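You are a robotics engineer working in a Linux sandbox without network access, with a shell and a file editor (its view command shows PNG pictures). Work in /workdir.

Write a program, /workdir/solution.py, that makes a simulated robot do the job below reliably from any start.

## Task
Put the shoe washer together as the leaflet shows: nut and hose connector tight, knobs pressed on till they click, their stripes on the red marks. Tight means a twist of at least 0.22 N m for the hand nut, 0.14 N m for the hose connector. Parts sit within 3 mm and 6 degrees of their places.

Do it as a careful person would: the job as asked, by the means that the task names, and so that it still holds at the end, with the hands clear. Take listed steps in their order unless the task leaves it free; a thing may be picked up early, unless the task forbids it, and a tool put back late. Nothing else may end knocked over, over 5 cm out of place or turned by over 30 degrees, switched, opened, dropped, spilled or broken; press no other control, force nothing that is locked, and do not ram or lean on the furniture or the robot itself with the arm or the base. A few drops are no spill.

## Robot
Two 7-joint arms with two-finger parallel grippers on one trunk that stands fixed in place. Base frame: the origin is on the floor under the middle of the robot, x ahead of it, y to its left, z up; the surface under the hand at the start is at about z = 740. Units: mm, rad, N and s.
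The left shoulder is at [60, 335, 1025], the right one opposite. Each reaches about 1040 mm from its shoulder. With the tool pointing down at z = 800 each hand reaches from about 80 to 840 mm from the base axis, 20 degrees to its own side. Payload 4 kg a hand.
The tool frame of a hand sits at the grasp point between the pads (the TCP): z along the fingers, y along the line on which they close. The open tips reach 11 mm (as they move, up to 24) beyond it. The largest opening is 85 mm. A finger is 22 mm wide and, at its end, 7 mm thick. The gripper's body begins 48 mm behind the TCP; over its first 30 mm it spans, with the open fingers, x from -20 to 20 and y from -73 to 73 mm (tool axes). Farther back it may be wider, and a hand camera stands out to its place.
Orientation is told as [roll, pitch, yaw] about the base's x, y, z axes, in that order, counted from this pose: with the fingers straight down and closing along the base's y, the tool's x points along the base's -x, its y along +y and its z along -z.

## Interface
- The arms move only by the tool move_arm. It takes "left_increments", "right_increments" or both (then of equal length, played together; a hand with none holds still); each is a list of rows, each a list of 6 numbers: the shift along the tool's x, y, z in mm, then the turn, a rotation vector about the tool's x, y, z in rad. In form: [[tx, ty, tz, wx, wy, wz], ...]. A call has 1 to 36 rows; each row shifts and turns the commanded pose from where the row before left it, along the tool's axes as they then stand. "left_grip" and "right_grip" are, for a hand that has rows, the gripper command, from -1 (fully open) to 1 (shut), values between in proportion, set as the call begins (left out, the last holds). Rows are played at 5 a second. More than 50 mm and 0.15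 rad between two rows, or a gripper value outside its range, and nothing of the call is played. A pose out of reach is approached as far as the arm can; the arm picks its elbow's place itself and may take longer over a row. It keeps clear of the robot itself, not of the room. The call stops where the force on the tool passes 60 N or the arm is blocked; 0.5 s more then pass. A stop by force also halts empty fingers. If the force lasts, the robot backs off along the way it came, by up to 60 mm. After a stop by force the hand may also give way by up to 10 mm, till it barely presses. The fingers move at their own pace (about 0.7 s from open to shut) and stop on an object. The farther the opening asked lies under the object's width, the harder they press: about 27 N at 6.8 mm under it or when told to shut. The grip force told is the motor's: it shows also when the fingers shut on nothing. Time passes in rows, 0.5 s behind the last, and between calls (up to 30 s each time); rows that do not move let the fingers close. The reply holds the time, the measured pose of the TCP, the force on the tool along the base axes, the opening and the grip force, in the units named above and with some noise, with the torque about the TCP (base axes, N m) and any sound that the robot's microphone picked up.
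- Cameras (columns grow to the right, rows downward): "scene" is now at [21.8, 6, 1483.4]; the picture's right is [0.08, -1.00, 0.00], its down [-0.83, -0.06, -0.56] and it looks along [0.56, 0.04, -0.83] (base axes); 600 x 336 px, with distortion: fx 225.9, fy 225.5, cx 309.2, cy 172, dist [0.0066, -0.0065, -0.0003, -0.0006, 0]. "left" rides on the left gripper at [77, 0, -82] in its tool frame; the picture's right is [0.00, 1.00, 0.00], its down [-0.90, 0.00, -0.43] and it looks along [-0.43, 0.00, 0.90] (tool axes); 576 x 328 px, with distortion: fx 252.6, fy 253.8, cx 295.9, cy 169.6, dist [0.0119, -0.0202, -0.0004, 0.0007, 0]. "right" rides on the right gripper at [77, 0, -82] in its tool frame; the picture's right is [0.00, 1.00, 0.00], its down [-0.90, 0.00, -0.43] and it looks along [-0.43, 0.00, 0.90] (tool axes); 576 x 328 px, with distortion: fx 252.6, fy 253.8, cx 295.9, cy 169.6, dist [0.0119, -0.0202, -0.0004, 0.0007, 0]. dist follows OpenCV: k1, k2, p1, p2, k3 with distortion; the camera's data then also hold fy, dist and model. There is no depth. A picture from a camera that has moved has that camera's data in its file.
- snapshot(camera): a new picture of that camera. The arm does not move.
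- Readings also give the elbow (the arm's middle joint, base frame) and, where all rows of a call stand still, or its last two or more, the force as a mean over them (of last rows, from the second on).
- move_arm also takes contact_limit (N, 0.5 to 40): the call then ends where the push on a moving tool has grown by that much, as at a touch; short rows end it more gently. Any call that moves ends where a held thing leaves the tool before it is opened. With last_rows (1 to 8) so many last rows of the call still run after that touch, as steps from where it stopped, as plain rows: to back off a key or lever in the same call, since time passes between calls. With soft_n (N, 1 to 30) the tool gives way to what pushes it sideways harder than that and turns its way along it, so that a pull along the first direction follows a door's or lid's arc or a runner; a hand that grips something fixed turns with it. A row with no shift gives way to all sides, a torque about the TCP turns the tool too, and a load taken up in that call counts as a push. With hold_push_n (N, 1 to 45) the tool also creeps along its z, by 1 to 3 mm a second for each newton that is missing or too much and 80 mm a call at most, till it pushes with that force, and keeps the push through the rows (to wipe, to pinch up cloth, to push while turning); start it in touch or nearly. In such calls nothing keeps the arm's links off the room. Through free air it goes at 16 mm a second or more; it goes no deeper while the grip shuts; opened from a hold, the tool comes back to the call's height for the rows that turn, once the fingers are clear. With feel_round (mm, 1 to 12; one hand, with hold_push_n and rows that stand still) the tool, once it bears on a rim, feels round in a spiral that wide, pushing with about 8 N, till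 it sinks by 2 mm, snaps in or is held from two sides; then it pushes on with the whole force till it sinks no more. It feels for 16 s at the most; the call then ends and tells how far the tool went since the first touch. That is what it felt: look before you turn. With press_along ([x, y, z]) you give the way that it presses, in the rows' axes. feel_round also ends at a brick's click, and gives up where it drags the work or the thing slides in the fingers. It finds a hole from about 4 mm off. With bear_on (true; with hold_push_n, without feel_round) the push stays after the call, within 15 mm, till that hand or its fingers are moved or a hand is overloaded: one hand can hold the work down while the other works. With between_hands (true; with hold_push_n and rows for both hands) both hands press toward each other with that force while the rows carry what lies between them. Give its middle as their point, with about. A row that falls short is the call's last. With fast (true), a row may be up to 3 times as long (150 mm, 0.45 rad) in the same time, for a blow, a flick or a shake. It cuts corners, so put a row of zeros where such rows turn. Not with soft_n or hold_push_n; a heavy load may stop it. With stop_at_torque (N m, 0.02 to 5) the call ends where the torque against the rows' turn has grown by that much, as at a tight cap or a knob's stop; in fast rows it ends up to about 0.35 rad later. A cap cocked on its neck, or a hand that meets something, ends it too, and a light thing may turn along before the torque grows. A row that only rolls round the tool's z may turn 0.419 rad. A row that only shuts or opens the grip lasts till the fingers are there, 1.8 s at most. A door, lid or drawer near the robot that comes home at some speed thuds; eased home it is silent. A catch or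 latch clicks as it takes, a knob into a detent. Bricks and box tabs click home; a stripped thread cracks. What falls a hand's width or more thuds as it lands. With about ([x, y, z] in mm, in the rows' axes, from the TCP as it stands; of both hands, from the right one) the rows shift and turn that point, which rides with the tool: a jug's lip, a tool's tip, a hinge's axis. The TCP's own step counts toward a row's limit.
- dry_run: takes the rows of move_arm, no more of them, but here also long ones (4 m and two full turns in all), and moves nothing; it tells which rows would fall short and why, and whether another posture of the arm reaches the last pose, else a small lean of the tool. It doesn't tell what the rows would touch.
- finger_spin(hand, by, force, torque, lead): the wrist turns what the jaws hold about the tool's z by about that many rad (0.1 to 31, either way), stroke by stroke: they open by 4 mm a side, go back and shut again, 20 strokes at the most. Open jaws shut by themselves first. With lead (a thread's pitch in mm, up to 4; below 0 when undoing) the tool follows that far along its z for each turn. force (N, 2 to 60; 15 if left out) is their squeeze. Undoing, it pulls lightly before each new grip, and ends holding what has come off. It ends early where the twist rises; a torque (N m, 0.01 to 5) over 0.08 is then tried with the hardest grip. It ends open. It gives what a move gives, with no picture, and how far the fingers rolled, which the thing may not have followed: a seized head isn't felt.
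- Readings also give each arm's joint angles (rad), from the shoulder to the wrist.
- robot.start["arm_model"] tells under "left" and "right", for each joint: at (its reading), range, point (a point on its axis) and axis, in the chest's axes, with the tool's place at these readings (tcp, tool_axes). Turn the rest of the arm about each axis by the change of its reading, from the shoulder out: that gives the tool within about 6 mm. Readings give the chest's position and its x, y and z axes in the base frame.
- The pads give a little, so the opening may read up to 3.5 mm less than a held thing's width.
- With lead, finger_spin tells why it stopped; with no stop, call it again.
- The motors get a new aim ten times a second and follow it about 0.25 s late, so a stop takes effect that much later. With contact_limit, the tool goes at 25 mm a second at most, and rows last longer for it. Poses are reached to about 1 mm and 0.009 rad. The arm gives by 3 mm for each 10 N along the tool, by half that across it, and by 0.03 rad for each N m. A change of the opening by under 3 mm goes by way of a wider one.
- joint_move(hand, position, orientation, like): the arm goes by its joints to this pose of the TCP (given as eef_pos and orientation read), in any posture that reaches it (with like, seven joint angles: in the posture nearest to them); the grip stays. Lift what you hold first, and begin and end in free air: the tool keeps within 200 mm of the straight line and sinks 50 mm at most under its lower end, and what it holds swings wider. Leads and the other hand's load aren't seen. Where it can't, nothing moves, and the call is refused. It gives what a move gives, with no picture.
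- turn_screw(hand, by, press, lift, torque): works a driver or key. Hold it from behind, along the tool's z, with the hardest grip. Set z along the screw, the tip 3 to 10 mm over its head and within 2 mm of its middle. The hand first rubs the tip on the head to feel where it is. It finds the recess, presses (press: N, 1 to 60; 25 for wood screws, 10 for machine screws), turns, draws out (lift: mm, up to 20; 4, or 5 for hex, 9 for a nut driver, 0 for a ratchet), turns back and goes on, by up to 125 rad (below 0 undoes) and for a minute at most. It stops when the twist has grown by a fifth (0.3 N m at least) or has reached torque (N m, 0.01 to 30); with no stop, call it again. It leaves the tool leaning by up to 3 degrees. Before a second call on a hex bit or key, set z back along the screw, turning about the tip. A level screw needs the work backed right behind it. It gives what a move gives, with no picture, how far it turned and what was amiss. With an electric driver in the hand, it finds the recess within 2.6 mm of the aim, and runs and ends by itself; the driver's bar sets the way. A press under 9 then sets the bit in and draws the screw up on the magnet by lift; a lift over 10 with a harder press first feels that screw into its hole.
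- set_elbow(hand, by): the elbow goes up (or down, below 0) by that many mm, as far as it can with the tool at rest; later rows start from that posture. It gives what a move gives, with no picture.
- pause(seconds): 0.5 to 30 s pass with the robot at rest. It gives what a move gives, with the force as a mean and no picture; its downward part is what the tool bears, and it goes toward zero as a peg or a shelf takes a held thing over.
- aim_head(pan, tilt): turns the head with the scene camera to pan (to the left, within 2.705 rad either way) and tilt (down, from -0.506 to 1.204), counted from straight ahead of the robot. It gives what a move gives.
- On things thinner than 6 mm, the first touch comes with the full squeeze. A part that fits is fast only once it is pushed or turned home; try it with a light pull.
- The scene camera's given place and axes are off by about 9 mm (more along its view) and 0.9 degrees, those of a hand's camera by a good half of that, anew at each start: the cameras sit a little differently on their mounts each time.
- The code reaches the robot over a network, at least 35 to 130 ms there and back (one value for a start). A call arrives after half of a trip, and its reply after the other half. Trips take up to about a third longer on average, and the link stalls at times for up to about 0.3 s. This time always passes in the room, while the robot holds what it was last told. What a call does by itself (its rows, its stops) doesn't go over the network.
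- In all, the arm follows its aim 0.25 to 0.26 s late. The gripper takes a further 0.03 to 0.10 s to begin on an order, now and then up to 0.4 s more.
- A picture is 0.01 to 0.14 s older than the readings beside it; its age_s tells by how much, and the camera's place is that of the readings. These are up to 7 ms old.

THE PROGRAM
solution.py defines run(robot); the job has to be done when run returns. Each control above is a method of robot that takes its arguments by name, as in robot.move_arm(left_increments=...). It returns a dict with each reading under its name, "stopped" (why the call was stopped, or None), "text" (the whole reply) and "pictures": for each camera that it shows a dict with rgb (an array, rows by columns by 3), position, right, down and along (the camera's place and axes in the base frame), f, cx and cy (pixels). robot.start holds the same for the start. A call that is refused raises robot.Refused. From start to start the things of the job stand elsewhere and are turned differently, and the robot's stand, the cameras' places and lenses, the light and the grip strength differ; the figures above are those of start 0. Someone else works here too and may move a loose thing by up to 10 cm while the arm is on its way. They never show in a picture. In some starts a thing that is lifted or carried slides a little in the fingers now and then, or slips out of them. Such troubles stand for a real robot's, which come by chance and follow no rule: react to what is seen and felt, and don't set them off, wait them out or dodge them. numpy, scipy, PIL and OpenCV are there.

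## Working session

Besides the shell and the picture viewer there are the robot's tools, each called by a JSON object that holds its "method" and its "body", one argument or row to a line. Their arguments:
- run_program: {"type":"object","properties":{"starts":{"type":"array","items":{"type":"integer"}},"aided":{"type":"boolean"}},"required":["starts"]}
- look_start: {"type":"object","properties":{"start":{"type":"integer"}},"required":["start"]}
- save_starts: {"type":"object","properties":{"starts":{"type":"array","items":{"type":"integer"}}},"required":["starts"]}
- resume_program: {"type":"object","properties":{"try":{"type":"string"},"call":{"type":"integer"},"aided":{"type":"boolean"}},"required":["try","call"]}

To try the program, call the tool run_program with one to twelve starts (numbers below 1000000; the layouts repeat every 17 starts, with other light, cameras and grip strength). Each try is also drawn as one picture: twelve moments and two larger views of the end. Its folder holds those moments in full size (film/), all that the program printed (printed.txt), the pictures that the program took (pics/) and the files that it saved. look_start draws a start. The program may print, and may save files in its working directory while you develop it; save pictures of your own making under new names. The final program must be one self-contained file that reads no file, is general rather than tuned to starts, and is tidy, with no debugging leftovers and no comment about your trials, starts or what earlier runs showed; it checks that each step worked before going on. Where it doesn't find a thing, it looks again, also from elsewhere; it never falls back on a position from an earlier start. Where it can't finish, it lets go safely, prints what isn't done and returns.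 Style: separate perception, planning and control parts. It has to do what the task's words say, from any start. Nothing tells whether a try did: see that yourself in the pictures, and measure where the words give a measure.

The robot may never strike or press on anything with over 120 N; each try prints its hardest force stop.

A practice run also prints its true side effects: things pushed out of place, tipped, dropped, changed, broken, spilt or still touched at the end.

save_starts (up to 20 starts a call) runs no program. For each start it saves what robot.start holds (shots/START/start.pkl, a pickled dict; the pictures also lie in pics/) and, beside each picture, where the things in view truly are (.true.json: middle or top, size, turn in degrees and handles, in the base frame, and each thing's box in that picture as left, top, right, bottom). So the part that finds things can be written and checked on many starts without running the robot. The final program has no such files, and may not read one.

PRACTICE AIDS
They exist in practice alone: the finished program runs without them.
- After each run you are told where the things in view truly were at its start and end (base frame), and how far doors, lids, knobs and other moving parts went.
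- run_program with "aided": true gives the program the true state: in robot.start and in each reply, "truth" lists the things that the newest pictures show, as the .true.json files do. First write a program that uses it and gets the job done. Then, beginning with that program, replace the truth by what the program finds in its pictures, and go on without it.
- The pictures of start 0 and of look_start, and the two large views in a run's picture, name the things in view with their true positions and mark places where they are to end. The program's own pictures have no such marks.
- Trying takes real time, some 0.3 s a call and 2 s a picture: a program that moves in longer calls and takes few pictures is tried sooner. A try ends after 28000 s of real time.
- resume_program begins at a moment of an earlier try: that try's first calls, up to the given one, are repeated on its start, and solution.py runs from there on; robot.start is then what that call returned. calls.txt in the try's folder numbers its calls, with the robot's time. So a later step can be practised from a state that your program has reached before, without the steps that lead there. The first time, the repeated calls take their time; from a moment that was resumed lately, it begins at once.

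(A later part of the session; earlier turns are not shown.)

```bash
cd /workdir; cat src/70_hand.py src/75_fitting.py
```

```text
# ======================================================================================
# Control: a hand
# ======================================================================================

class Setback(Exception):
    """Something didn't go as planned; the step is to be tried anew."""


class Hand:
    """Moves one hand and keeps its readings."""

    def __init__(self, robot, side):
        self.robot, self.side, self.arm = robot, side, Arm(side, robot.start)
        self.camera, self.heard = Camera(), ""
        self.load, self.width = None, FULL_OPENING      # the held part, in the tool's frame, and the opening asked for
        self._read(robot.start)
        self.aim = self.pose

    def _read(self, reply):
        def reading(name):
            return np.array(reply[f"{self.side}_{name}"], float)

        self.pose = frame(reading("eef_pos"), Rotation.from_euler("xyz", reading("orientation")).as_matrix()) @ downward()
        self.force = reading("mean force" if f"{self.side}_mean force" in reply else "ft_force")
        self.torque, self.opening = reading("wrist_torque"), float(reading("opening"))
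        self.heard += str(reply.get("heard") or "")
        CLOCK[0] = float(reply["time"]); CLOCK[1] += 1  #DEBUG
        if reply.get("heard"): note("HEARD", None, what=reply["heard"])  #DEBUG

    def _rows(self, poses):
        return [step_between(before, after).tolist() for before, after in zip([self.aim, *poses], poses)]

    def can_follow(self, poses):
        """Asks the robot whether the arm, as it stands, gets along a way."""
        stride = int(np.ceil(len(poses) / 36))
        try:
            reply = self.robot.dry_run(**{f"{self.side}_increments": self._rows(poses[::-1][::stride][::-1])})
        except self.robot.Refused as refusal:
            note("dry run refused", None, why=refusal)  #DEBUG
            return False
        CLOCK[1] += 1  #DEBUG
        if "fall short" in reply["text"]: note("dry run", poses[-1], text=reply["text"][:400].replace("\n", " "))  #DEBUG
        return "fall short" not in reply["text"]

    def follow(self, poses, still=0, opening=None, touching=False, **limits):
        """Goes through poses, a row each; True if a limit on force or torque ended it early."""
        poses = [*poses]
        poses += [poses[-1] if poses else self.aim] * still
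        if opening is not None and opening != self.width:
            self.width = opening
            limits[f"{self.side}_grip"] = float(np.clip(1 - 2 * opening / FULL_OPENING, -1, 1))
        for first in range(0, len(poses), 36):
            chunk = poses[first:first + 36]
            reply = self.robot.move_arm(**{f"{self.side}_increments": self._rows(chunk)}, **limits)
            self._read(reply)
            stop, short = reply["stopped"] or "", any("out of reach" in name for name in reply)
            if stop and "asked" not in stop or short: note("STOP", self.pose, text=reply["text"][:300].replace("\n", " "))  #DEBUG
            self.aim = self.pose if stop or short else chunk[-1]
            if self.load is not None and ("left the tool" in stop or self.opening < min(self.load.kind.widths) / 2):
                kind, self.load = self.load.kind, None
                raise Setback(f"the {kind.name} left the fingers")
            if "asked" in stop:
                return True
            if stop or short and gap(self.pose, chunk[-1])[0] > 4:
                raise Setback(stop or "a pose was out of reach")
        if not touching and norm(self.force) < 3:
            self.aim = blend(self.aim, self.pose, 0.5)
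        return False

    def go(self, pose, pace=30.0, **options):
        return self.follow(line(self.aim, pose, pace), **options)

    def settle(self, pose, point=(0, 0, 0), within=0.5):
        """Goes to a pose, and corrects till a point in the tool's frame is where it should be."""
        for _ in range(4):
            self.go(pose, 20, still=1)
            if norm((apply(self.pose, point) - apply(pose, point)) * (1, 1, 0.4)) < within:
                break

    def rise(self, height, **options):
        """Draws the fingers off whatever is between them."""
        return self.go(lifted(self.aim, [height])[0], 20, **options)

    def grip(self, opening):
        self.follow([], still=1, opening=opening, touching=True)

    def let_go(self):
        self.load = None
        self.grip(min(round(self.opening) + RELEASE, FULL_OPENING))

    def view(self, picture):
        return View(picture, self.camera, self.pose, [Body(finger_solids(round(self.opening)), self.pose)])

    def look(self):
        reply = self.robot.snapshot(camera=self.side)
        self._read(reply)
        return self.view(reply["pictures"][self.side])
# ======================================================================================
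# Control: putting a held part in
# ======================================================================================

# Shifts and turns to try in turn when a part meets the rim of its place.
NUDGES = [nudge((x, y, 0, 0, 0, angle)) for x, y, angle in (
    (0, 0, 0), (0.9, 0, 0.05), (-0.9, 0, -0.05), (0, 0.9, -0.05), (0, -0.9, 0.05),
    (1.4, 1.4, 0), (-1.4, -1.4, 0), (-1.4, 1.4, 0), (1.4, -1.4, 0))]


class Site:
    """A held part's way into its seat.  Heights are those of the part above the seat."""

    def __init__(self, hand, washer, placing):
        self.hand, self.seat, self.drop = hand, placing.seat, placing.drop
        self.home, self.hold, self.width = washer @ placing.goal, hand.load.pose, hand.opening
        self.offset = np.eye(4)

    def tool(self, height, offset=None):
        return raised(self.home @ (self.offset if offset is None else offset), height) @ inverse(self.hold)

    @property
    def height(self):
        return (self.hand.pose @ self.hold - self.home)[2, 3]

    def line_up(self, height, offset):
        self.offset = offset
        self.hand.go(raised(self.hand.aim, max(0, height - self.height)), 20) if self.height < height - 3 else None
        self.hand.settle(self.tool(height), self.hold[:3, 3])

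    def lower(self, height, force):
        """Lowers the part to a height or till it pushes with a force; True for the latter."""
        touched = self.hand.go(self.tool(height), 12, still=2, touching=True, contact_limit=force)
        note("lower", None, to=height, at=self.height, touched=touched, F=self.hand.force, M=self.hand.torque, off=step_between(self.home, self.hand.pose @ self.hold) * (1, 1, 1, 57, 57, 57))  #DEBUG
        return touched


def slide_on(site):
    """Threads a part on the spindle and takes it down as far as the hand can go."""
    square = SPINDLE_TOP - site.seat.pose[2, 3]
    turns = [turn(z=angle) for angle in (0.25, -0.25, 0.5, -0.5, 0.78)] if site.seat.kind.symmetry else []
    for offset in (*NUDGES[:5], *turns, *NUDGES[5:]):
        site.line_up(site.seat.entry + 4, offset)
        for _ in range(4):
            if not site.lower(site.drop - 1, 6) or site.height < site.drop + 3:
                return True
            if site.height > square - 6:
                break
            # It rubs on the spindle: yield to the side that it is pushed to.
            site.offset = shift(*site.hand.force * (0.15, 0.15, 0) @ site.home[:3, :3]) @ site.offset
        else:
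            return site.height < MOST_DROP
    return False


def set_down(site):
    """Lowers a part into a holder, or on the table, till it stands."""
    for offset in NUDGES if site.seat.way == "set" else NUDGES[:1]:
        site.line_up(site.seat.entry + 4 if site.seat.way == "set" else 15, offset)
        site.lower(-2.5 if site.seat.way == "set" else -10, 3)
        if site.height < 3 or site.seat.way == "rest":
            return True
    return False


def press_on(site):
    """Presses a knob on its shaft till it clicks, or else holds against a light pull."""
    hand = site.hand
    for offset in NUDGES:
        site.line_up(site.seat.entry + 3, offset @ turn(z=-heading(offset)))
        hand.heard = ""
        site.lower(-3, 9)
        if site.height > 6:
            continue
        for _ in range(3):
            if "snap" in hand.heard or "click" in hand.heard:
                hand.go(site.tool(site.height), touching=True)
                return True
            site.lower(-6, 10)
        pulled = hand.go(site.tool(4), 3, touching=True, contact_limit=2.5)
        if pulled and site.height < 2.5:
            return True
    return False


def rail_offset(kind, out, along, skew, lead):
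    """A plate shifted outward and along the wall, and turned off it about its leading edge."""
    edge = shift(-20 * lead, kind.solids[1].middle[1])
    return shift(-along * lead, out) @ edge @ turn(z=-skew * lead) @ inverse(edge)


def slot_in(site):
    """Slides a plate into its rail.

    The slot has next to no play, but its back and sides stand higher than its lips.  So the plate is
    brought over the lips edge first, laid against back and side, and only then lowered.
    """
    hand, kind = site.hand, site.seat.kind
    gate = (RAIL_LIPS + RAIL_TOP) / 2 - RAIL_FOOT
    for lead, more, deeper in ((1, 0, 0), (-1, 0.8, 0), (1, 1.5, -1.5), (-1, 1.5, 1.5)):
        def offset(out, along, skew):
            return rail_offset(kind, out, along, skew, lead)

        site.line_up(gate + 9, offset(-4 - more, -2.5 - more, 0.21))
        if site.lower(gate + deeper, 3):
            continue
        way = [offset(out + more, along, skew) for out, along, skew in (
            (-2, -2.5 - more, 0.21), (0.5, -2.5 - more, 0.21), (0.5, -0.5, 0.21), (0.5, 1.8 + more, 0.21),
            (0.5, 1.8 + more, 0.14), (1, 1.8 + more, 0.07), (1, 1.8 + more, 0), (2, 1.5 + more, 0))]
        hand.follow([site.tool(gate + deeper, step) for step in way], still=2, touching=True)
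        note("laid", None, F=hand.force, M=hand.torque)  #DEBUG
        site.offset = offset(1.5 + more, 1 + more, 0)
        if site.lower(gate - 10, 5):
            continue
        site.offset = np.eye(4)
        if site.lower(gate - 35, 6) or norm(hand.torque) > 0.33:
            continue
        for _ in range(4):
            if not site.lower(-3, 7) or site.height < 2.5:
                return True
            site.offset = shift(*hand.force * (0.12, 0.12, 0) @ site.home[:3, :3]) @ site.offset
    return False


class Thread:
    """Turns a part on a thread, stroke by stroke, about the upright through it."""

    def __init__(self, site, room):
        self.site, self.hand = site, site.hand
        self.height, self.angle = max(site.height, 0), 0.0
        self.low, self.high = (self._free_angle(room, way) for way in (-1, 1))

    def tool(self, angle, height):
        return self.site.tool(height, turn(z=angle))

    def _free_angle(self, room, way):
        """How far the hand can turn one way, with the part both up and down."""
        angles = way * np.arange(0.1, 2.3, 0.1)
        poses = np.array([[self.tool(angle, height) for height in (self.height, 0)] for angle in angles])
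        rolls = room.arm.roll(poses[:, 0])
        free = (room.arm.strain(poses).max(1) < 0.9) & (room.clearance(poses).min(1) > 1)
        free &= abs(np.diff(rolls, prepend=room.arm.roll(self.tool(0, 0)))) < 1
        count = int(np.cumprod(free).sum())
        while count > 2 and not self.hand.can_follow(poses[:count, 0]):
            count = count * 2 // 3
        return angles[max(count, 2) - 1]

    def _turn_to(self, end, sinking, **options):
        angles = np.linspace(self.angle, end, int(abs(end - self.angle) / 0.13) + 2)[1:]
        lead = self.site.seat.lead / (2 * np.pi) if sinking else 0
        stopped = self.hand.follow([self.tool(angle, max(0, self.height + lead * (angle - self.angle))) for angle in angles],
                                   touching=True, **options)
        reached = end + wrap(heading(inverse(self.tool(end, 0) @ self.site.hold) @ self.hand.pose @ self.site.hold)
                             - (self.angle - end) / 2) + (self.angle - end) / 2 if stopped else end
        self.height, self.angle = max(0, self.height + lead * (reached - self.angle)), reached
        return stopped

    def twist(self):
        """The twist with which the part resists being turned home, in N m."""
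        arm = (self.hand.pose - self.site.home)[:3, 3] / 1000
        return (self.hand.torque + np.cross(arm, self.hand.force))[2]

    def stroke(self):
        """Turns to the end of the hand's range; True if the part began to resist."""
        return self._turn_to(self.low, True, stop_at_torque=0.1)

    def regrip(self):
        self.hand.grip(self.site.width + RELEASE)
        self._turn_to(self.high, False, still=1)
        self.hand.grip(self.site.width - 3.5)

    def tighten(self):
        """Turns on by small steps with the hardest grip; True once the twist that is wanted holds."""
        self.hand.grip(0)
        while self.angle > self.low - 0.05:
            self._turn_to(self.angle - (0.12 if self.twist() < 0.5 * self.site.seat.twist else 0.05), True, still=1)
            twists = [self.twist()]
            while len(twists) < 4 and np.mean(twists) > self.site.seat.twist - 0.02:
                self.hand.follow([], still=1, touching=True)
                twists.append(self.twist())
            note("tighten", None, angle=self.angle, height=self.height, twists=twists, F=self.hand.force)  #DEBUG
            if len(twists) == 4 and np.mean(twists) >= self.site.seat.twist:
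                return True
        return False


def screw_on(site, room):
    """Sets a part on its thread and turns it till it is tight."""
    hand = site.hand
    site.line_up(site.seat.entry + 4, NUDGES[0])
    if not site.lower(0, 3):
        return False
    hand.go(site.tool(site.height), touching=True)
    thread, hand.load = Thread(site, room), None
    left = 2 * np.pi * (3 + 1.6 * thread.height / site.seat.lead)
    note("thread", None, low=thread.low, high=thread.high, height=thread.height)  #DEBUG
    while left > 0:
        left -= thread.angle - thread.low
        resisted = thread.stroke()
        note("stroke", None, resisted=resisted, angle=thread.angle, height=thread.height, z=site.height, F=hand.force, M=hand.torque, w=hand.opening)  #DEBUG
        if hand.opening < site.width - 6:
            break
        if resisted and thread.tighten():
            return True
        thread.regrip()
    hand.let_go()
    raise Setback(f"the {site.seat.kind.name} didn't draw tight")
```

```bash
cd /workdir; cat src/80_job.py src/45_scene.py dev/debug.py
```

```text
# ======================================================================================
# Control: the job
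# ======================================================================================

class Unfinished(Exception):
    """The job can't go on."""


class Job:
    SURVEY_FLOOR = 285.0    # nothing on the table is as high as this

    def __init__(self, robot):
        self.hands = [Hand(robot, side) for side in SIDES]
        self.first_views = [hand.view(robot.start["pictures"][hand.side]) for hand in self.hands]
        for view in self.first_views:
            view.camera.balance([view])
        self.scene = Scene(locate_washer(self.first_views)[0])
        self.planner = Planner(self.scene, [hand.arm for hand in self.hands])

    # ---- moving about

    def room(self, hand, opening=None):
        return Room(hand.arm, self.planner.obstacles(hand.arm), max(hand.opening, opening or 0), hand.load)

    def travel(self, hand, pose, opening=None, onward=()):
        """Takes a hand to a pose, if there is a way and the arm can also go `onward` from there."""
        for other in self.hands:
            if other is not hand and pose is not hand.arm.rest:
                self.park(other)
        for way in itertools.islice(self.room(hand, opening).routes(hand.aim, pose), 4):
            if hand.can_follow([*way, *onward]):
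                hand.follow(way, still=1, opening=opening)
                return True
        note("no way", pose, side=hand.side)  #DEBUG
        return False

    def park(self, hand):
        if gap(hand.aim, hand.arm.rest)[0] > 20 and not self.travel(hand, hand.arm.rest):
            raise Setback(f"the {hand.side} hand found no way to its rest")

    # ---- looking

    def look_at(self, target, distance, hands=None, **wishes):
        """A view of a point, by the first of the hands that can take one; None if none can."""
        side = np.sign(target[1])
        for hand in hands or sorted(self.hands, key=lambda hand: norm(hand.aim[:2, 3] - target[:2]) - 300 * side * hand.arm.sign):
            for pose in viewpoints(self.room(hand, FULL_OPENING), target, distance, hand.aim, **wishes)[:9:2]:
                if self.travel(hand, pose, FULL_OPENING if hand.load is None and hand.aim[2, 3] > TABLE_HEIGHT + 280 else None):
                    view = hand.look()
                    keep(self, hand, "at")  #DEBUG
                    return view
        return None

    def look_round(self, target, distance, count=2, **wishes):
        """Views of a point from several directions."""
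        views = []
        for _ in range(count):
            view = self.look_at(target, distance, earlier=[view.eye for view in views], **wishes)
            views += [view] if view else []
        return views

    def study_washer(self, hand):
        """Views of the tub from three sides, by which a camera is calibrated and the washer measured."""
        for _ in range(3):
            target = self.scene.washer[:3, 3] + 150 * UP
            views = [self.look_at(target, 290, [hand], roll=roll, wish=apply(turn(z=side) @ turn(y=0.4), UP), floor=self.SURVEY_FLOOR)
                     for roll, side in ((1.7, 4.2), (0, 2.1), (-1.7, 0))]
            views = [view for view in views if view]
            fit = calibrate(views, locate_washer(views, self.scene.washer)[0]) if len(views) > 1 else None
            note("calibrated", fit and fit.pose, share=fit and fit.share)  #DEBUG
            if fit and fit.share > 0.8:
                self.scene.washer = fit.pose
                return views
            hand.camera.mount = np.eye(4)
            wide = self.look_round(np.array([480, 0, TABLE_HEIGHT]), 520, hands=[hand], floor=self.SURVEY_FLOOR)
            self.scene.washer = locate_washer([*wide, *views, *self.first_views])[0]
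        raise Unfinished("the washer wasn't found")

    def survey(self, hand, offset=(0, 0), roll=None):
        """Views of a hand's side of the table."""
        middle, across = self.scene.washer[:3, 3] + (*offset, 0), (215, 430, 640) if hand.side == "left" else (-50, -270, -480)
        spots = [(x, y) for number, y in enumerate(across) for x in (230, 30, -160)[::(-1) ** number]]
        views = [self.look_at(middle + (x, y, 0), 450, [hand], roll=roll, floor=self.SURVEY_FLOOR) for x, y in spots]
        return [view for view in views if view]

    def get_bearings(self):
        for hand in self.hands:
            self.park(hand)
        tub_views, views = [], []
        for hand in self.hands:
            tub_views += self.study_washer(hand)
            own = self.survey(hand)
            hand.camera.balance(own)
            views += own
        self.scene.orient(views, tub_views)
        self.scene.seek_missing(views)
        self.search(views=views)

    def search_rounds(self, place):
        """Batches of views: round a place, into and behind the washer, then twice over the whole table."""
        middle = self.scene.washer[:3, 3]
        if place is not None:
            yield self.look_round(np.r_[place[:2], TABLE_HEIGHT + 40], 400, 3)
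        yield [*self.look_round(middle + 60 * UP, 400),
               *(view for y in (-110, 130) for view in self.look_round(middle + (330, y, 0), 420, 1))]
        for offset, roll in (((50, 40), 1.6), ((-40, -50), -1.6)):
            for hand in self.hands:
                yield self.survey(hand, offset, roll)

    def search(self, place=None, views=()):
        """Looks for the missing parts, from more and more places."""
        rounds, views = self.search_rounds(place), [*views]
        while self.scene.missing():
            note("SEARCH", None, missing=[kind.name for kind in self.scene.missing()], place=place)  #DEBUG
            fresh = next(rounds, None)
            if fresh is None:
                return
            views += fresh
            self.scene.forget_gone(fresh)
            self.scene.seek_missing(views)

    def inspect(self, part):
        """Takes a close look at a part from two sides, and seeks it if it isn't there."""
        place, views = part.middle, self.look_round(part.middle, 290 if part.kind.is_long else 240)
        if views:
            self.scene.reassess(part, views)
        if part not in self.scene.loose:
            self.scene.seek_missing(views)
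            self.search(place, views)

    # ---- picking up

    def choose(self, seats):
        """The plans for the next part of a step."""
        kind = seats[0].kind
        if len(self.scene.parts(kind)) < len(seats):
            self.search()
        for _ in range(2 * len(seats)):
            unsure = [part for part in self.scene.parts(kind) if not part.views and not self.scene.stands_free(part)]
            if unsure:
                self.inspect(unsure[0])
        if not self.scene.parts(kind):
            raise Setback(f"no {kind.name} was found")
        plans = self.planner.next_plans(seats) or self.planner.relay_plans(seats)
        if not plans:
            for part in self.scene.parts(kind):
                self.inspect(part)
            raise Setback(f"no {kind.name} can be gripped")
        return plans

    def approach(self, plans):
        """Takes a hand over the first of the plans that its arm really reaches."""
        refused = []
        for plan in plans:
            if len(refused) < 8 and all(plan.arm is not other.arm or sum(gap(plan.tool, other.tool) / np.array([40, 0.4])) > 1
                                        for other in refused):
                hand = next(hand for hand in self.hands if hand.arm is plan.arm)
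                if self.travel(hand, plan.hover, plan.opening, [plan.tool]):
                    return hand, plan
                refused.append(plan)
        raise Setback("no way leads to the part")

    def pick_up(self, seats):
        """Picks up a part for one of the seats; gives the hand and the seat."""
        hand, plan = self.approach(self.choose(seats))
        part = plan.part
        for _ in range(3):
            note("plan " + part.kind.name, plan.tool, side=hand.side, cost=plan.cost, slant=np.degrees(slant(plan.tool)), opening=plan.opening, seat=plan.seat.pose[:3, 3], way=plan.seat.way)  #DEBUG
            view, seen_from = hand.look(), hand.pose
            keep(self, hand, "hover")  #DEBUG
            if not self.scene.confirm(part, view):
                self.inspect(part)
                raise Setback(f"the {part.kind.name} wasn't where it had been")
            for gone in self.scene.forget_gone([view]):
                self.search(gone.middle, [view])
            hand, plan = self.approach(self.planner.plans([part], [plan.seat], [hand.arm], plan.tool))
            if gap(seen_from, hand.pose)[0] < 40 and not self.scene.missing():
                break
        self.grasp(hand, plan)
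        return hand, plan.seat

    def grasp(self, hand, plan):
        part = plan.part
        hand.settle(lifted(plan.tool, [30])[0], within=0.8)
        blocked = hand.go(plan.tool, 12, still=1, contact_limit=5) and gap(hand.pose, plan.tool)[0] > 3
        if not blocked:
            error = step_between(plan.tool, hand.pose) * (1, 0, 1, 0, 1, 0)
            hand.grip(0)
        note("grip", None, blocked=blocked, opening=hand.opening, width=plan.width, F=hand.force, M=hand.torque, off=step_between(plan.tool, hand.pose) * (1, 1, 1, 57, 57, 57))  #DEBUG
        if blocked or abs(hand.opening - plan.width) > 4.5:
            hand.grip(plan.opening)
            hand.go(plan.hover, 20)
            self.inspect(part)
            raise Setback(f"the fingers missed the {part.kind.name}")
        hand.load = Part(part.kind, inverse(plan.tool @ nudge(error)) @ part.pose)
        self.scene.loose.remove(part)
        if hand.rise(8, contact_limit=10):
            hand.let_go()
            raise Setback(f"the {part.kind.name} is held fast")
        hand.rise(62)

    # ---- putting in

    def carry(self, hand, seats):
        """Brings the held part over one of the seats, measures both, and gives the way in."""
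        for _ in range(3):
            placings = self.planner.placings(hand.arm, hand.load, hand.opening, seats, hand.aim)
            for placing in placings[:12:1 + len(placings) // 8]:
                site = Site(hand, self.scene.washer, placing)
                if self.travel(hand, site.tool(placing.seat.entry + ABOVE_MOUTH), onward=[site.tool(placing.drop)]):
                    break
            else:
                return None
            view, held = hand.look(), Part(hand.load.kind, hand.pose @ hand.load.pose)
            keep(self, hand, "held")  #DEBUG
            fit = fit_held(view, held, hand.pose, self.scene.bodies())
            note("held " + held.kind.name, None, share=fit.share, slip=step_between(np.eye(4), inverse(hand.pose) @ fit.pose @ inverse(hand.load.pose)) * (1, 1, 1, 57, 57, 57), doubt=fit.doubt * (1, 1, 1, 57, 57, 57), slant=np.degrees(slant(hand.pose)), drop=placing.drop, w=hand.opening)  #DEBUG
            if fit.share < 0.35:
                continue
            hand.load.pose = inverse(hand.pose) @ fit.pose
            if placing.seat.way != "rest":
                self.scene.track_washer(view, [Part(held.kind, fit.pose)])
            site = Site(hand, self.scene.washer, placing)
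            cost, site.drop = (result[0] for result in place_costs(
                hand.arm, self.planner.obstacles(hand.arm), placing.seat, site.tool(0)[None], hand.opening))
            if np.isfinite(cost) and gap(held.pose, fit.pose)[1] < 0.06:
                return site
        return None

    def put_in(self, hand, seats):
        """Puts the held part in one of the seats; False if it is still in the hand."""
        for _ in range(2):
            site = self.carry(hand, seats)
            if site is None:
                return False
            seat, room = site.seat, Room(hand.arm, self.planner.obstacles(hand.arm), hand.opening + RELEASE)
            fitting = {"slide": slide_on, "rail": slot_in, "click": press_on, "set": set_down, "rest": set_down,
                       "screw": partial(screw_on, room=room)}[seat.way]
            if fitting(site):
                self.leave(hand, site)
                return True
            hand.go(site.tool(seat.entry + ABOVE_MOUTH), 12)
        return False

    def leave(self, hand, site):
        """Lets go of a part that is in, draws back and checks that it stayed."""
        seat, pose = site.seat, site.home @ site.offset
        gripped = hand.aim
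        hand.let_go()
        if slant(hand.aim) > 1:
            hand.go(hand.aim @ shift(z=-35), 10)
        hand.rise(max(HOVER, seat.entry + 50 - site.height), still=1)
        if seat.way == "rest":
            self.scene.loose.append(Part(seat.kind, pose))
            return
        self.scene.filled[seat] = inverse(self.scene.washer) @ turned(site.home, heading(site.offset))
        error = self.check_seat(seat, hand)
        for _ in range(3 if seat.way == "click" else 0):
            if error is not None and abs(error[5]) > deg(2.5):
                gripped = self.twist_knob(hand, seat, gripped, -error[5])
                error = self.check_seat(seat, hand)
        if not in_place(seat, error):
            del self.scene.filled[seat]
            self.search(pose[:3, 3])
            raise Setback(f"the {seat.kind.name} isn't in its place")

    def check_seat(self, seat, hand):
        """How far a part is off its seat; if one view says that it is off, more are taken."""
        views = [hand.look()]
        keep(self, hand, "seated")  #DEBUG
        self.scene.track_washer(views[0])
        error = self.scene.seat_error(seat, views)
        if not in_place(seat, error):
            views += self.look_round(apply(self.scene.washer @ self.scene.filled[seat], (0, 0, seat.kind.height)), 260, hands=[hand])
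            error = self.scene.seat_error(seat, views)
        return error

    def twist_knob(self, hand, seat, gripped, angle):
        """Turns a knob that is on its shaft; `gripped` is the tool's pose at it, and the new one is given back."""
        axis = frame(apply(self.scene.washer, seat.pose[:3, 3]))
        if not self.travel(hand, lifted(gripped, [40])[0], seat.kind.widths[0] + 14):
            raise Setback("no way leads to the knob")
        hand.go(gripped, 12, still=1, contact_limit=5)
        hand.grip(0)
        hand.follow([axis @ turn(z=angle * share) @ inverse(axis) @ gripped for share in eased(0, abs(angle))], 2, touching=True)
        hand.let_go()
        hand.rise(HOVER, still=1)
        return gripped

    def put_down(self, hand):
        """Stands the held part on the table, or failing that lets go of it as low as the hand can get."""
        if not self.put_in(hand, self.planner.resting_places(hand.arm, hand.load.kind)):
            hand.go(raised(hand.aim, -self.room(hand).heights(hand.aim)[0]), 12, contact_limit=3)
            hand.let_go()

    # ---- the whole

    def fill_one(self, seats):
        hand, seat = self.pick_up(seats)
        if not self.put_in(hand, [seat]) and not (len(seats) > 1 and self.put_in(hand, seats)):
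            raise Setback(f"the {seat.kind.name} didn't go in")

    def recover(self):
        """Frees the hands, lifts them clear and finds what has gone astray."""
        for hand in self.hands:
            if gap(hand.aim, hand.arm.rest)[0] > 20:
                if hand.load is None and hand.width < hand.opening:
                    hand.let_go()
                if self.room(hand).clearance(hand.aim) < 10:
                    hand.rise(60, contact_limit=12)
                place = hand.pose[:3, 3]
                if hand.load is not None:
                    self.put_down(hand)
                self.search(place)

    def fill(self, step):
        """Fills the seats of one of the leaflet's steps."""
        tries, upset = 7 + 3 * len(step), False
        while self.scene.vacant(step):
            if tries == 0:
                raise Unfinished(f"the {step[0].kind.name} couldn't be fitted")
            tries -= 1
            try:
                if upset:
                    self.recover()
                    upset = False
                self.fill_one(self.scene.vacant(step))
            except Setback as setback:
                print(f"Trying again: {setback}.")
                upset = True

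    def check_all(self):
        """Looks the washer over, and takes the parts that are no longer in place off the list."""
        views = self.look_round(apply(self.scene.washer, (60, 0, TUB_TOP)), 330, 3)
        for view in views:
            self.scene.track_washer(view)
        for seat in [seat for seat in self.scene.filled if seat.way != "slide"]:
            if self.scene.seat_error(seat, views) is None:
                del self.scene.filled[seat]

    def assemble(self):
        self.get_bearings()
        for _ in range(2):
            for step in self.scene.steps:
                self.fill(step)
            self.check_all()
            if not self.scene.vacant():
                break

    def withdraw(self):
        """Ends with empty hands, clear of everything."""
        for hand in self.hands:
            for _ in range(3):
                try:
                    if hand.load is not None:
                        self.put_down(hand)
                    if hand.width < hand.opening - 2:
                        hand.let_go()
                    if self.room(hand).clearance(hand.aim) < 10:
                        hand.rise(60, contact_limit=12)
                    self.park(hand)
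                    break
                except Setback as setback:
                    print(f"Withdrawing: {setback}.")


def in_place(seat, error):
    return error is not None and norm(error[:2]) < 2.7 and abs(error[2]) < 4


def run(robot):
    job = Job(robot)
    try:
        job.assemble()
    except (Unfinished, Setback, robot.Refused) as reason:
        print(f"Stopping: {reason}.")
    job.withdraw()
    vacant = job.scene.vacant()
    print("Not fitted: " + ", ".join(seat.kind.name for seat in vacant) + "." if vacant else "The shoe washer is together.")
# ======================================================================================
# Perception: what is known of the scene
# ======================================================================================

# The plainest parts are sought first, since each one found accounts for some of the pictures.
SEARCH_ORDER = (BRUSH, FILTER, *RINGS.values(), DISC, NUT, CUP, CONNECTOR, KNOB, SPACER)


class Scene:
    """The washer, the furniture, the loose parts and those that are in their seats."""

    def __init__(self, washer):
        self.washer, self.steps = washer, leaflet_steps()
        self.table, self.loose = None, []
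        self.furniture = [Body(WALL, frame(washer[:3, 3] + (70, 0, 0)))]    # till it has been seen
        self.filled = {}    # for each filled seat, its part's pose in the washer's frame

    def fitted(self, without=None):
        return [Part(seat.kind, self.washer @ pose) for seat, pose in self.filled.items() if seat is not without]

    def fixed(self):
        return [Body(WASHER_HULL, self.washer), *self.furniture, *self.fitted()]

    def bodies(self, *without):
        return [*self.fixed(), *(part for part in self.loose if part not in without)]

    def vacant(self, seats=None):
        return [seat for seat in seats or itertools.chain(*self.steps) if seat not in self.filled]

    def parts(self, kind):
        return [part for part in self.loose if part.kind is kind]

    def missing(self):
        """How many parts of each kind are neither in a seat nor known to lie about."""
        counts = {kind: sum(seat.kind is kind for seat in self.vacant()) - len(self.parts(kind)) for kind in SEARCH_ORDER}
        return {kind: count for kind, count in counts.items() if count > 0}

    def stands_free(self, part):
        """Whether a part stands on the bare table, so that one view tells its whole pose."""
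        foot = part.pose[:3, 3]
        return (lean(part.pose) < 0.01 and abs(foot[2] - TABLE_HEIGHT) < 0.5
                and all(body.distance(foot) > 5 for body in self.fixed()))

    def orient(self, views, tub_views):
        """Settles the side that the console is on and fits washer, cameras and furniture."""
        sights = [Sight(view) for view in views]
        poses = np.array([self.washer, self.washer @ turn(z=np.pi)])
        self.washer = poses[Skin(WASHER_HULL).scores(poses, sights, self.washer[:3, 3]).argmax()]
        cameras = list({id(view.camera): view.camera for view in tub_views}.values())
        near = [view for view in views if norm((view.eye - self.washer[:3, 3])[:2]) < 330]
        fit = fit_edges([*tub_views, *near], Body(WASHER, self.washer), np.multiply(LEVEL, 3), (3, 2, 1.5), cameras=cameras)
        note("orient", fit.pose, share=fit.share, mounts=[step_between(np.eye(4), c.mount) * (1, 1, 1, 57, 57, 57) for c in cameras])  #DEBUG
        self.washer = fit.pose
        self.table, self.furniture = find_furniture([Sight(view, self.fixed()[:1]) for view in views], self.washer)

    def forget_gone(self, views):
        """Forgets the loose parts that fresh views show not to be where they were, and gives them."""
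        sights = [Sight(view, self.bodies()) for view in views]
        agreements = [match(part, sights, new=False) for part in self.loose]
        gone = [part for part, agreement in zip(self.loose, agreements) if agreement.views > 0.7 and agreement.overlap < 0.3]
        for part, agreement in zip(self.loose, agreements):  #DEBUG
            if agreement.views > 0.7 and agreement.overlap < 0.45: note("weak " + part.kind.name, part.pose, overlap=agreement.overlap, views=agreement.views)  #DEBUG
        self.loose = [part for part in self.loose if part not in gone]
        return gone

    def seek_missing(self, views):
        bodies = self.bodies()
        sights = [Sight(view, bodies) for view in views]
        for kind, count in self.missing().items():
            self.loose += find(kind, sights, self.table, bodies, count)
            for part in self.parts(kind)[-count:]: note("found " + kind.name, part.pose, m=getattr(part, "m", None) and (part.m.overlap, part.m.views, part.share))  #DEBUG

    def reassess(self, part, views):
        """Works out a loose part's pose anew from close views; forgets the part if it isn't there."""
        bodies = self.bodies(part)
        sights = [Sight(view, bodies) for view in views]
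        fit = estimate(part.kind, part.middle, sights, bodies)
        agreement = match(Part(part.kind, fit.pose), sights, new=False)
        note("reassess " + part.kind.name, fit.pose, share=fit.share, overlap=agreement.overlap, moved=gap(part.pose, fit.pose))  #DEBUG
        part.pose, part.views = fit.pose, views
        if agreement.overlap < 0.45 or fit.share < 0.35 or collides(part, bodies):
            self.loose.remove(part)

    def confirm(self, part, view):
        """Corrects a loose part's pose, if a fresh view shows it about where it was."""
        bodies = self.bodies(part)
        fit = measure(part, [*part.views, view], bodies)
        seen = Part(part.kind, fit.pose)
        agreement = match(seen, [Sight(view, bodies)], new=False)
        share = fit_edges([view], seen, np.multiply(LEVEL, 0.3), (1.5,), bodies).share
        note("confirm " + part.kind.name, fit.pose, share=share, overlap=agreement.overlap, views=agreement.views, moved=step_between(part.pose, fit.pose) * (1, 1, 1, 57, 57, 57))  #DEBUG
        if agreement.overlap < 0.5 or share < 0.55 or norm(seen.middle - part.middle) > 10:
            return False
        part.pose = fit.pose
        return True

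    def track_washer(self, view, others=()):
        """Follows the washer, which isn't fixed to the table; False if the view doesn't show it as expected."""
        for spread, reaches in ((2, (3, 2, 1.5)), (10, (16, 10, 6, 3, 2, 1.5))):
            fit = fit_edges([view], Body(WASHER, self.washer), np.multiply(LEVEL, spread), reaches, [*self.fitted(), *others])
            note("washer", None, share=fit.share, moved=step_between(self.washer, fit.pose)[[0, 1, 5]] * (1, 1, 57), doubt=fit.doubt[[0, 1, 5]] * (1, 1, 57))  #DEBUG
            if fit.share > 0.65:
                step = abs(step_between(self.washer, fit.pose))
                if np.any((step > np.multiply(LEVEL, 0.9) + 3 * fit.doubt)[[0, 1, 5]]):
                    self.washer = fit.pose
                return True
        return False

    def seat_error(self, seat, views):
        """The step from a filled seat to its part as the views show it; None if the part isn't there."""
        part = Part(seat.kind, self.washer @ self.filled[seat])
        bodies = [Body(WASHER, self.washer), *self.fitted(seat)]
        start = aligned(part, views, bodies) if seat.kind is KNOB else part
        fit = fit_edges(views, start, (1, 1, 2, 1e-5, 1e-5, 0.1), (4, 2, 1.5), bodies)
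        agreement = match(Part(seat.kind, fit.pose), [Sight(view, bodies) for view in views], new=False)
        note("seated " + seat.kind.name, None, share=fit.share, overlap=agreement.overlap, views=agreement.views, error=step_between(part.pose, fit.pose)[[0, 1, 2, 5]] * (1, 1, 1, 57))  #DEBUG
        return step_between(part.pose, fit.pose) if agreement.overlap * fit.share > 0.15 else None
import pickle as _pickle, time as _time
CLOCK=[0.0,0,0]; VIEWLOG=[]
def _f(v):
    if isinstance(v,(float,np.floating)): return f'{v:.2f}'
    if isinstance(v,np.ndarray) or isinstance(v,(list,tuple)): return '['+' '.join(_f(x) for x in v)+']'
    return str(v)
def note(tag,pose=None,**kw):
    p='' if pose is None else f'@{np.round(pose[:3,3],1).tolist()} yaw {np.degrees(heading(pose)):.1f} lean {np.degrees(lean(pose)):.0f}'
    print(f't{CLOCK[0]:.0f} c{CLOCK[1]} p{CLOCK[2]}',tag,p,' '.join(f'{k}={_f(v)}' for k,v in kw.items()),flush=True)
def keep(job,hand,tag):
    s=job.scene; CLOCK[2]+=1
    VIEWLOG.append(dict(tag=tag,side=hand.side,pose=hand.pose,opening=hand.opening,camera=(hand.camera.mount,hand.camera.cast,hand.camera.level),washer=s.washer,
        table=s.table and s.table.pose,furniture=[b.pose for b in s.furniture],loose=[(p.kind.name,p.pose) for p in s.loose],fitted=[(p.kind.name,p.pose) for p in s.fitted()],
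        load=hand.load and (hand.load.kind.name,hand.load.pose),call=CLOCK[1]))
    _pickle.dump(VIEWLOG,open('log.pkl','wb'))
```

```bash
cd /workdir; cat src/30_vision.py; cat build.py
```

```text
# ======================================================================================
# Perception: pictures, colours and model fitting
# ======================================================================================

CAMERA_ON_TOOL = frame((77, 0, -82), turn(y=-deg(25.5))[:3, :3] @ np.array([[0, -1, 0], [1, 0, 0], [0, 0, 1]]))
TABLE_TINT = np.array([-0.15, -0.24])
# Hue range (degrees) and the saturations from which a colour begins to count and counts in full,
# in the plane of log(red / green) and log(blue / green).
HUES = {"blue": (92, 176, 0.13, 0.23), "green": (192, 252, 0.42, 0.6), "red": (-24, 2, 0.5, 0.8),
        "pink": (-14, 32, 0.15, 0.3), "orange": (-68, -38, 0.45, 0.7), "yellow": (-92, -74, 0.4, 0.65),
        "brass": (-92, -66, 0.4, 0.65), "wood": (-70, -44, 0.15, 0.3), "pale": (125, 175, 0.06, 0.14),
        "deep blue": (105, 139, 0.24, 0.4)}
# Colours without a hue: the brightness, counted from the table's, at which they begin to count and count in full.
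SHADES = {"black": (0.2, -0.3), "bristle": (-1.1, -0.7), "grey": (-0.3, 0.2), "white": (0.0, 0.4), "print": (0.0, 0.4)}
TELLING = (*HUES, *SHADES, "table")


@dataclass
class Camera:
    """What has been learnt about a camera: how it really sits, its colour cast and its exposure."""
    mount: np.ndarray = field(default_factory=lambda: np.eye(4))
    cast: np.ndarray = field(default_factory=lambda: np.zeros(2))
    level: float = 4.5      # log brightness of the table

    def balance(self, views):
        """Takes cast and exposure from the table, whose green is the commonest tint of its sort."""
        steep = [view.rays(view.grid)[:, 2].reshape(view.grid.shape[:2]) < -0.75 for view in views]
        tints = np.vstack([view.tint[1::3, 1::3][chosen] for view, chosen in zip(views, steep)])
        lights = np.concatenate([view.light[1::3, 1::3][chosen] for view, chosen in zip(views, steep)])
        tint = TABLE_TINT
        for width in (0.1, 0.08, 0.06, 0.05, 0.05):
            weights = np.exp(-(norm(tints - tint) / width) ** 2) * (lights > 3.5) + 1e-12
            tint = weights @ tints / weights.sum()
        self.cast, self.level = tint - TABLE_TINT, weights @ lights / weights.sum()
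        for view in views:
            view.rated.clear()


class View:
    """One picture, with the means to go between its pixels and the room."""

    def __init__(self, picture, camera, tool, screens=()):
        self.rgb, self.camera, self.screens = np.asarray(picture["rgb"], np.float32), camera, list(screens)
        axes = np.array([picture[name] for name in ("right", "down", "along")], float).T
        # The camera's place is taken from the tool's reading, since the moves are made by that.
        self.told = frame((tool @ CAMERA_ON_TOOL)[:3, 3], Rotation.from_matrix(axes).as_matrix())
        self.focus = np.array([picture["f"], picture.get("fy", picture["f"])])
        self.centre = np.array([picture["cx"], picture["cy"]])
        self.lens = np.array(picture.get("dist", np.zeros(5)), float)
        self.size = np.array(self.rgb.shape[1::-1])
        self.grid = np.stack(np.meshgrid(*(np.arange(1, size, 3) for size in self.size)), -1)
        self.rated = {}

    @property
    def pose(self):
        return self.told @ self.camera.mount

    @property
    def eye(self):
        return self.pose[:3, 3]

    def pixels(self, local):
        """Pixels of points given in the camera's frame; points behind it land far outside."""
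        depth = np.maximum(local[..., 2], 1e-3)
        x, y = np.clip(local[..., 0] / depth, -9, 9), np.clip(local[..., 1] / depth, -9, 9)
        k1, k2, p1, p2, k3, fx, fy, cx, cy = np.r_[self.lens, self.focus, self.centre].tolist()
        square = np.minimum(x * x + y * y, 2.5)
        radial = 1 + square * (k1 + square * (k2 + square * k3)) + 2 * (p1 * y + p2 * x)
        return np.stack([(x * radial + p2 * square) * fx + cx, (y * radial + p1 * square) * fy + cy], -1)

    def project(self, points):
        return self.pixels(apply(inverse(self.pose), points))

    def rays(self, pixels):
        matrix = np.array([[self.focus[0], 0, self.centre[0]], [0, self.focus[1], self.centre[1]], [0, 0, 1]])
        flat = cv2.undistortPoints(np.array(pixels, float).reshape(-1, 1, 2), matrix, self.lens)[:, 0]
        return unit(np.c_[flat, np.ones(len(flat))]) @ self.pose[:3, :3].T

    def holds(self, pixels, border=1.0):
        return np.all((pixels >= border) & (pixels <= self.size - 1 - border), axis=-1)

    def sees(self, points, others=()):
        """Which points lie in the picture with nothing known in front of them."""
        offsets = points - self.eye
        free = first_hit([*self.screens, *others], self.eye, unit(offsets)) > norm(offsets) - 2
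        return free & self.holds(self.project(points))

    @cached_property
    def logs(self):
        return np.log(cv2.GaussianBlur(self.rgb, (0, 0), 0.6) + 6)

    @cached_property
    def tint(self):
        return self.logs[..., ::2] - self.logs[..., 1:2]

    @cached_property
    def light(self):
        return self.logs.mean(2)

    def evidence(self, colour):
        """How much each pixel looks like a colour, from 0 to 1; None for a colour that doesn't tell."""
        if colour not in self.rated:
            found = self._rate(colour)
            self.rated[colour] = None if found is None else found.astype(np.float32)
        return self.rated[colour]

    def _rate(self, colour):
        tint, light = self.tint - self.camera.cast, self.light - self.camera.level
        if colour in HUES:
            low, high, faint, full = HUES[colour]
            off = abs(wrap(np.degrees(np.arctan2(tint[..., 1], tint[..., 0])) - (low + high) / 2, 360))
            return ramp(off - (high - low) / 2, 7, 0) * ramp(norm(tint), faint, full)
        if colour in SHADES:
            return ramp(norm(tint - (0, -0.02)), 0.19, 0.11) * ramp(light, *SHADES[colour])
        return ramp(norm(tint - TABLE_TINT), 0.14, 0.08) if colour == "table" else None


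def sample(image, pixels):
    """Bicubic values of an image at a table of pixels."""
    table = np.ascontiguousarray(pixels, np.float32)
    return cv2.remap(image, table[..., 0], table[..., 1], cv2.INTER_CUBIC, borderMode=cv2.BORDER_REPLICATE)


class Edges:
    """The edges of a body that a view should show, and where the picture really has them."""

    def __init__(self, view, body, others=(), spacing=3.0):
        self.view = view
        eye = apply(inverse(body.pose), view.eye)
        found = [solid.edge_points(eye, spacing * norm(solid.middle - eye) / view.focus[0]) for solid in body.solids]
        local, along = (np.vstack(part) for part in zip(*found))
        points, along = apply(body.pose, local), along @ body.pose[:3, :3].T
        pixels = view.project(points)
        tangent = view.project(points + along) - pixels
        distance = norm(points - view.eye)
        keep = view.holds(pixels, 3) & (norm(tangent) * distance > 0.1 * view.focus[0])
        self.local, self.pixels, self.tangent = local[keep], pixels[keep], unit(tangent[keep])
        self.normal = self.tangent[:, ::-1] * (1, -1)
        self.count = 0
        if keep.any():
            self._keep_real(body, [*view.screens, *others], distance[keep])

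    def _keep_real(self, body, others, distance):
        """Keeps the edges in sight at which the colour or the slope of the surface changes."""
        flanks = np.vstack([self.pixels + offset * self.normal for offset in (-0.4, 0.4)])
        rays = self.view.rays(flanks)
        depth, index, normals = (part.reshape(2, len(distance), *part.shape[1:])
                                 for part in body.cast(self.view.eye, rays))
        wider = self.view.rays(np.vstack([self.pixels + offset * self.normal for offset in (-2, 2)]))
        screened = first_hit(others, self.view.eye, wider).reshape(2, -1).min(0) < distance + 2
        colours = np.array([solid.colour for solid in body.solids] + [""])[index]
        differs = (colours[0] != colours[1]) | (dot(normals[0], normals[1]) < 0.75)
        keep = differs & ~screened & (depth.min(0) > distance - 3) & (depth.min(0) < distance + 12)
        self.local, self.pixels = self.local[keep], self.pixels[keep]
        self.tangent, self.normal = self.tangent[keep], self.normal[keep]
        self.colours, self.rise = colours[:, keep], (normals[1, keep, 2] - normals[0, keep, 2])
        self.count = int(keep.sum())

    def _slopes(self, image, steps, chosen=slice(None)):
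        """Change of an image across each edge, at the given distances from it."""
        across = self.pixels[chosen, None] + self.normal[chosen, None] * steps[:, None]
        half, side = self.normal[chosen, None] * 0.7, self.tangent[chosen, None] * 0.8
        return sum(sample(image, across + half + offset) - sample(image, across - half + offset)
                   for offset in (-side, side)) / 2

    def _expected_change(self, steps):
        """How well the picture changes as the colours on both sides, or light from above, demand."""
        response = np.zeros((self.count, len(steps)))
        telling = np.zeros(self.count, bool)
        differs = self.colours[0] != self.colours[1]
        for colour in np.unique(self.colours):
            sign = (self.colours[1] == colour) * 1.0 - (self.colours[0] == colour)
            chosen = differs & (sign != 0)
            if chosen.any() and self.view.evidence(colour) is not None:
                image = self.view.evidence(colour)
                image = (image + self.view.evidence("deep blue")) / 2 if colour == "blue" else image
                response[chosen] += sign[chosen, None] * self._slopes(image, steps, chosen)
                telling |= chosen
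        shaded = ~telling & (abs(self.rise) > 0.6) & np.all(self.colours != "", axis=0)
        if shaded.any():
            response[shaded] = 1.5 * np.sign(self.rise[shaded, None]) * self._slopes(self.view.light, steps, shaded)
        return response

    def measure(self, reach):
        """Finds each edge within `reach` pixels: by colour if that is far, else by contrast."""
        steps = np.arange(-reach, reach + 0.01, 0.25 if reach <= 2 else 0.5)
        if reach <= 2:
            response = norm(self._slopes(self.view.rgb, steps)) / 60
        else:
            response = self._expected_change(steps)
        before, middle, after = response[:, :-2], response[:, 1:-1], response[:, 2:]
        peaks = np.where((middle > before) & (middle >= after), np.minimum(middle, 0.8), 0)
        best = np.argmax(peaks * np.exp(-(steps[1:-1] / reach) ** 2), axis=1)
        rows = np.arange(self.count)
        before, middle, after = before[rows, best], middle[rows, best], after[rows, best]
        between = np.clip((after - before) / np.maximum(2 * (2 * middle - before - after), 1e-6), -0.5, 0.5)
        self.found = self.pixels + self.normal * (steps[best + 1] + between * (steps[1] - steps[0]))[:, None]
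        self.weight = ramp(peaks[rows, best], 0.06, 0.4)

    def misses(self, camera_from_body):
        return dot(self.view.pixels(apply(camera_from_body, self.local)) - self.found, self.normal)


def solve(misses, weights, spreads, drift, scale):
    """Robust least squares over small steps, each of which has a prior spread about `-drift`."""
    spreads, step = np.asarray(spreads, float), np.zeros(len(spreads))
    current = misses(step)
    jacobian = np.array([(misses(probe) - current) * 100 for probe in np.diag(spreads) / 100]).T
    for _ in range(5):
        weight = weights / (1 + ((current + jacobian @ step) / scale) ** 2) / max(scale, 0.7) ** 2
        normal = jacobian.T @ (weight[:, None] * jacobian) + np.eye(len(spreads))
        step = -np.linalg.solve(normal, jacobian.T @ (weight * current) + drift / spreads)
    return step * spreads, np.sqrt(np.diag(np.linalg.inv(normal))) * spreads


@dataclass
class Fit:
    pose: np.ndarray
    share: float        # of the expected edges, the share that lies where the pose puts it
    doubt: np.ndarray   # standard deviation of the pose's six numbers


def fit_edges(views, body, spreads, reaches=(6, 3, 2, 1.5), others=(), pivot=None, cameras=(), spacing=3.0):
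    """Moves a body till its edges lie on those in the views.

    `spreads` tell how far it may shift and turn in the axes of `pivot` (by default the room's axes
    at the body).  The mounts of `cameras` are corrected along with it.
    """
    if pivot is None:
        pivot = frame(body.pose[:3, 3])
    spreads = np.r_[spreads, np.tile([6, 6, 6, 0.015, 0.015, 0.015], len(cameras))]
    pose, drift, doubt, share = body.pose, np.zeros(len(spreads)), spreads, 0.0

    def moved(step):
        return pivot @ nudge(step) @ inverse(pivot) @ pose

    def misses(step):
        mounts = {id(camera): nudge(step[6 * number:]) for number, camera in enumerate(cameras, 1)}
        at = moved(step)
        return np.concatenate([group.misses(inverse(group.view.pose @ mounts.get(id(group.view.camera), np.eye(4))) @ at)
                               for group in groups])

    for reach in reaches:
        groups = [Edges(view, Body(body.solids, pose), others, spacing) for view in views]
        groups = [group for group in groups if group.count]
        if not groups:
            return Fit(pose, 0.0, spreads[:6])
        for group in groups:
            group.measure(reach)
        weights = np.concatenate([group.weight for group in groups])
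        step, doubt = solve(misses, weights, spreads, drift, max(0.4, reach / 4))
        share = float(np.mean((abs(misses(step)) < max(0.9, reach / 3)) & (weights > 0.15)))
        pose, drift = moved(step), drift + step
        for number, camera in enumerate(cameras, 1):
            camera.mount = camera.mount @ nudge(step[6 * number:])
    return Fit(pose, share, doubt[:6])
import glob,sys,os
os.chdir('/workdir')
parts=[open(f).read().strip('\n') for f in sorted(glob.glob('src/*.py'))]
code='\n\n\n'.join(parts)+'\n'
debug=open('dev/debug.py').read()
open('dev/sol.py','w').write(code+'\n\n'+debug)
extra=''.join('\n\n'+open(f).read() for f in sys.argv[1:] if f[0]!='-')
if '-f' in sys.argv: open('solution.py','w').write(''.join(l for l in code.splitlines(True) if not l.rstrip().endswith('#DEBUG')))
elif '-n' not in sys.argv: open('solution.py','w').write(code+'\n\n'+debug+extra)
```

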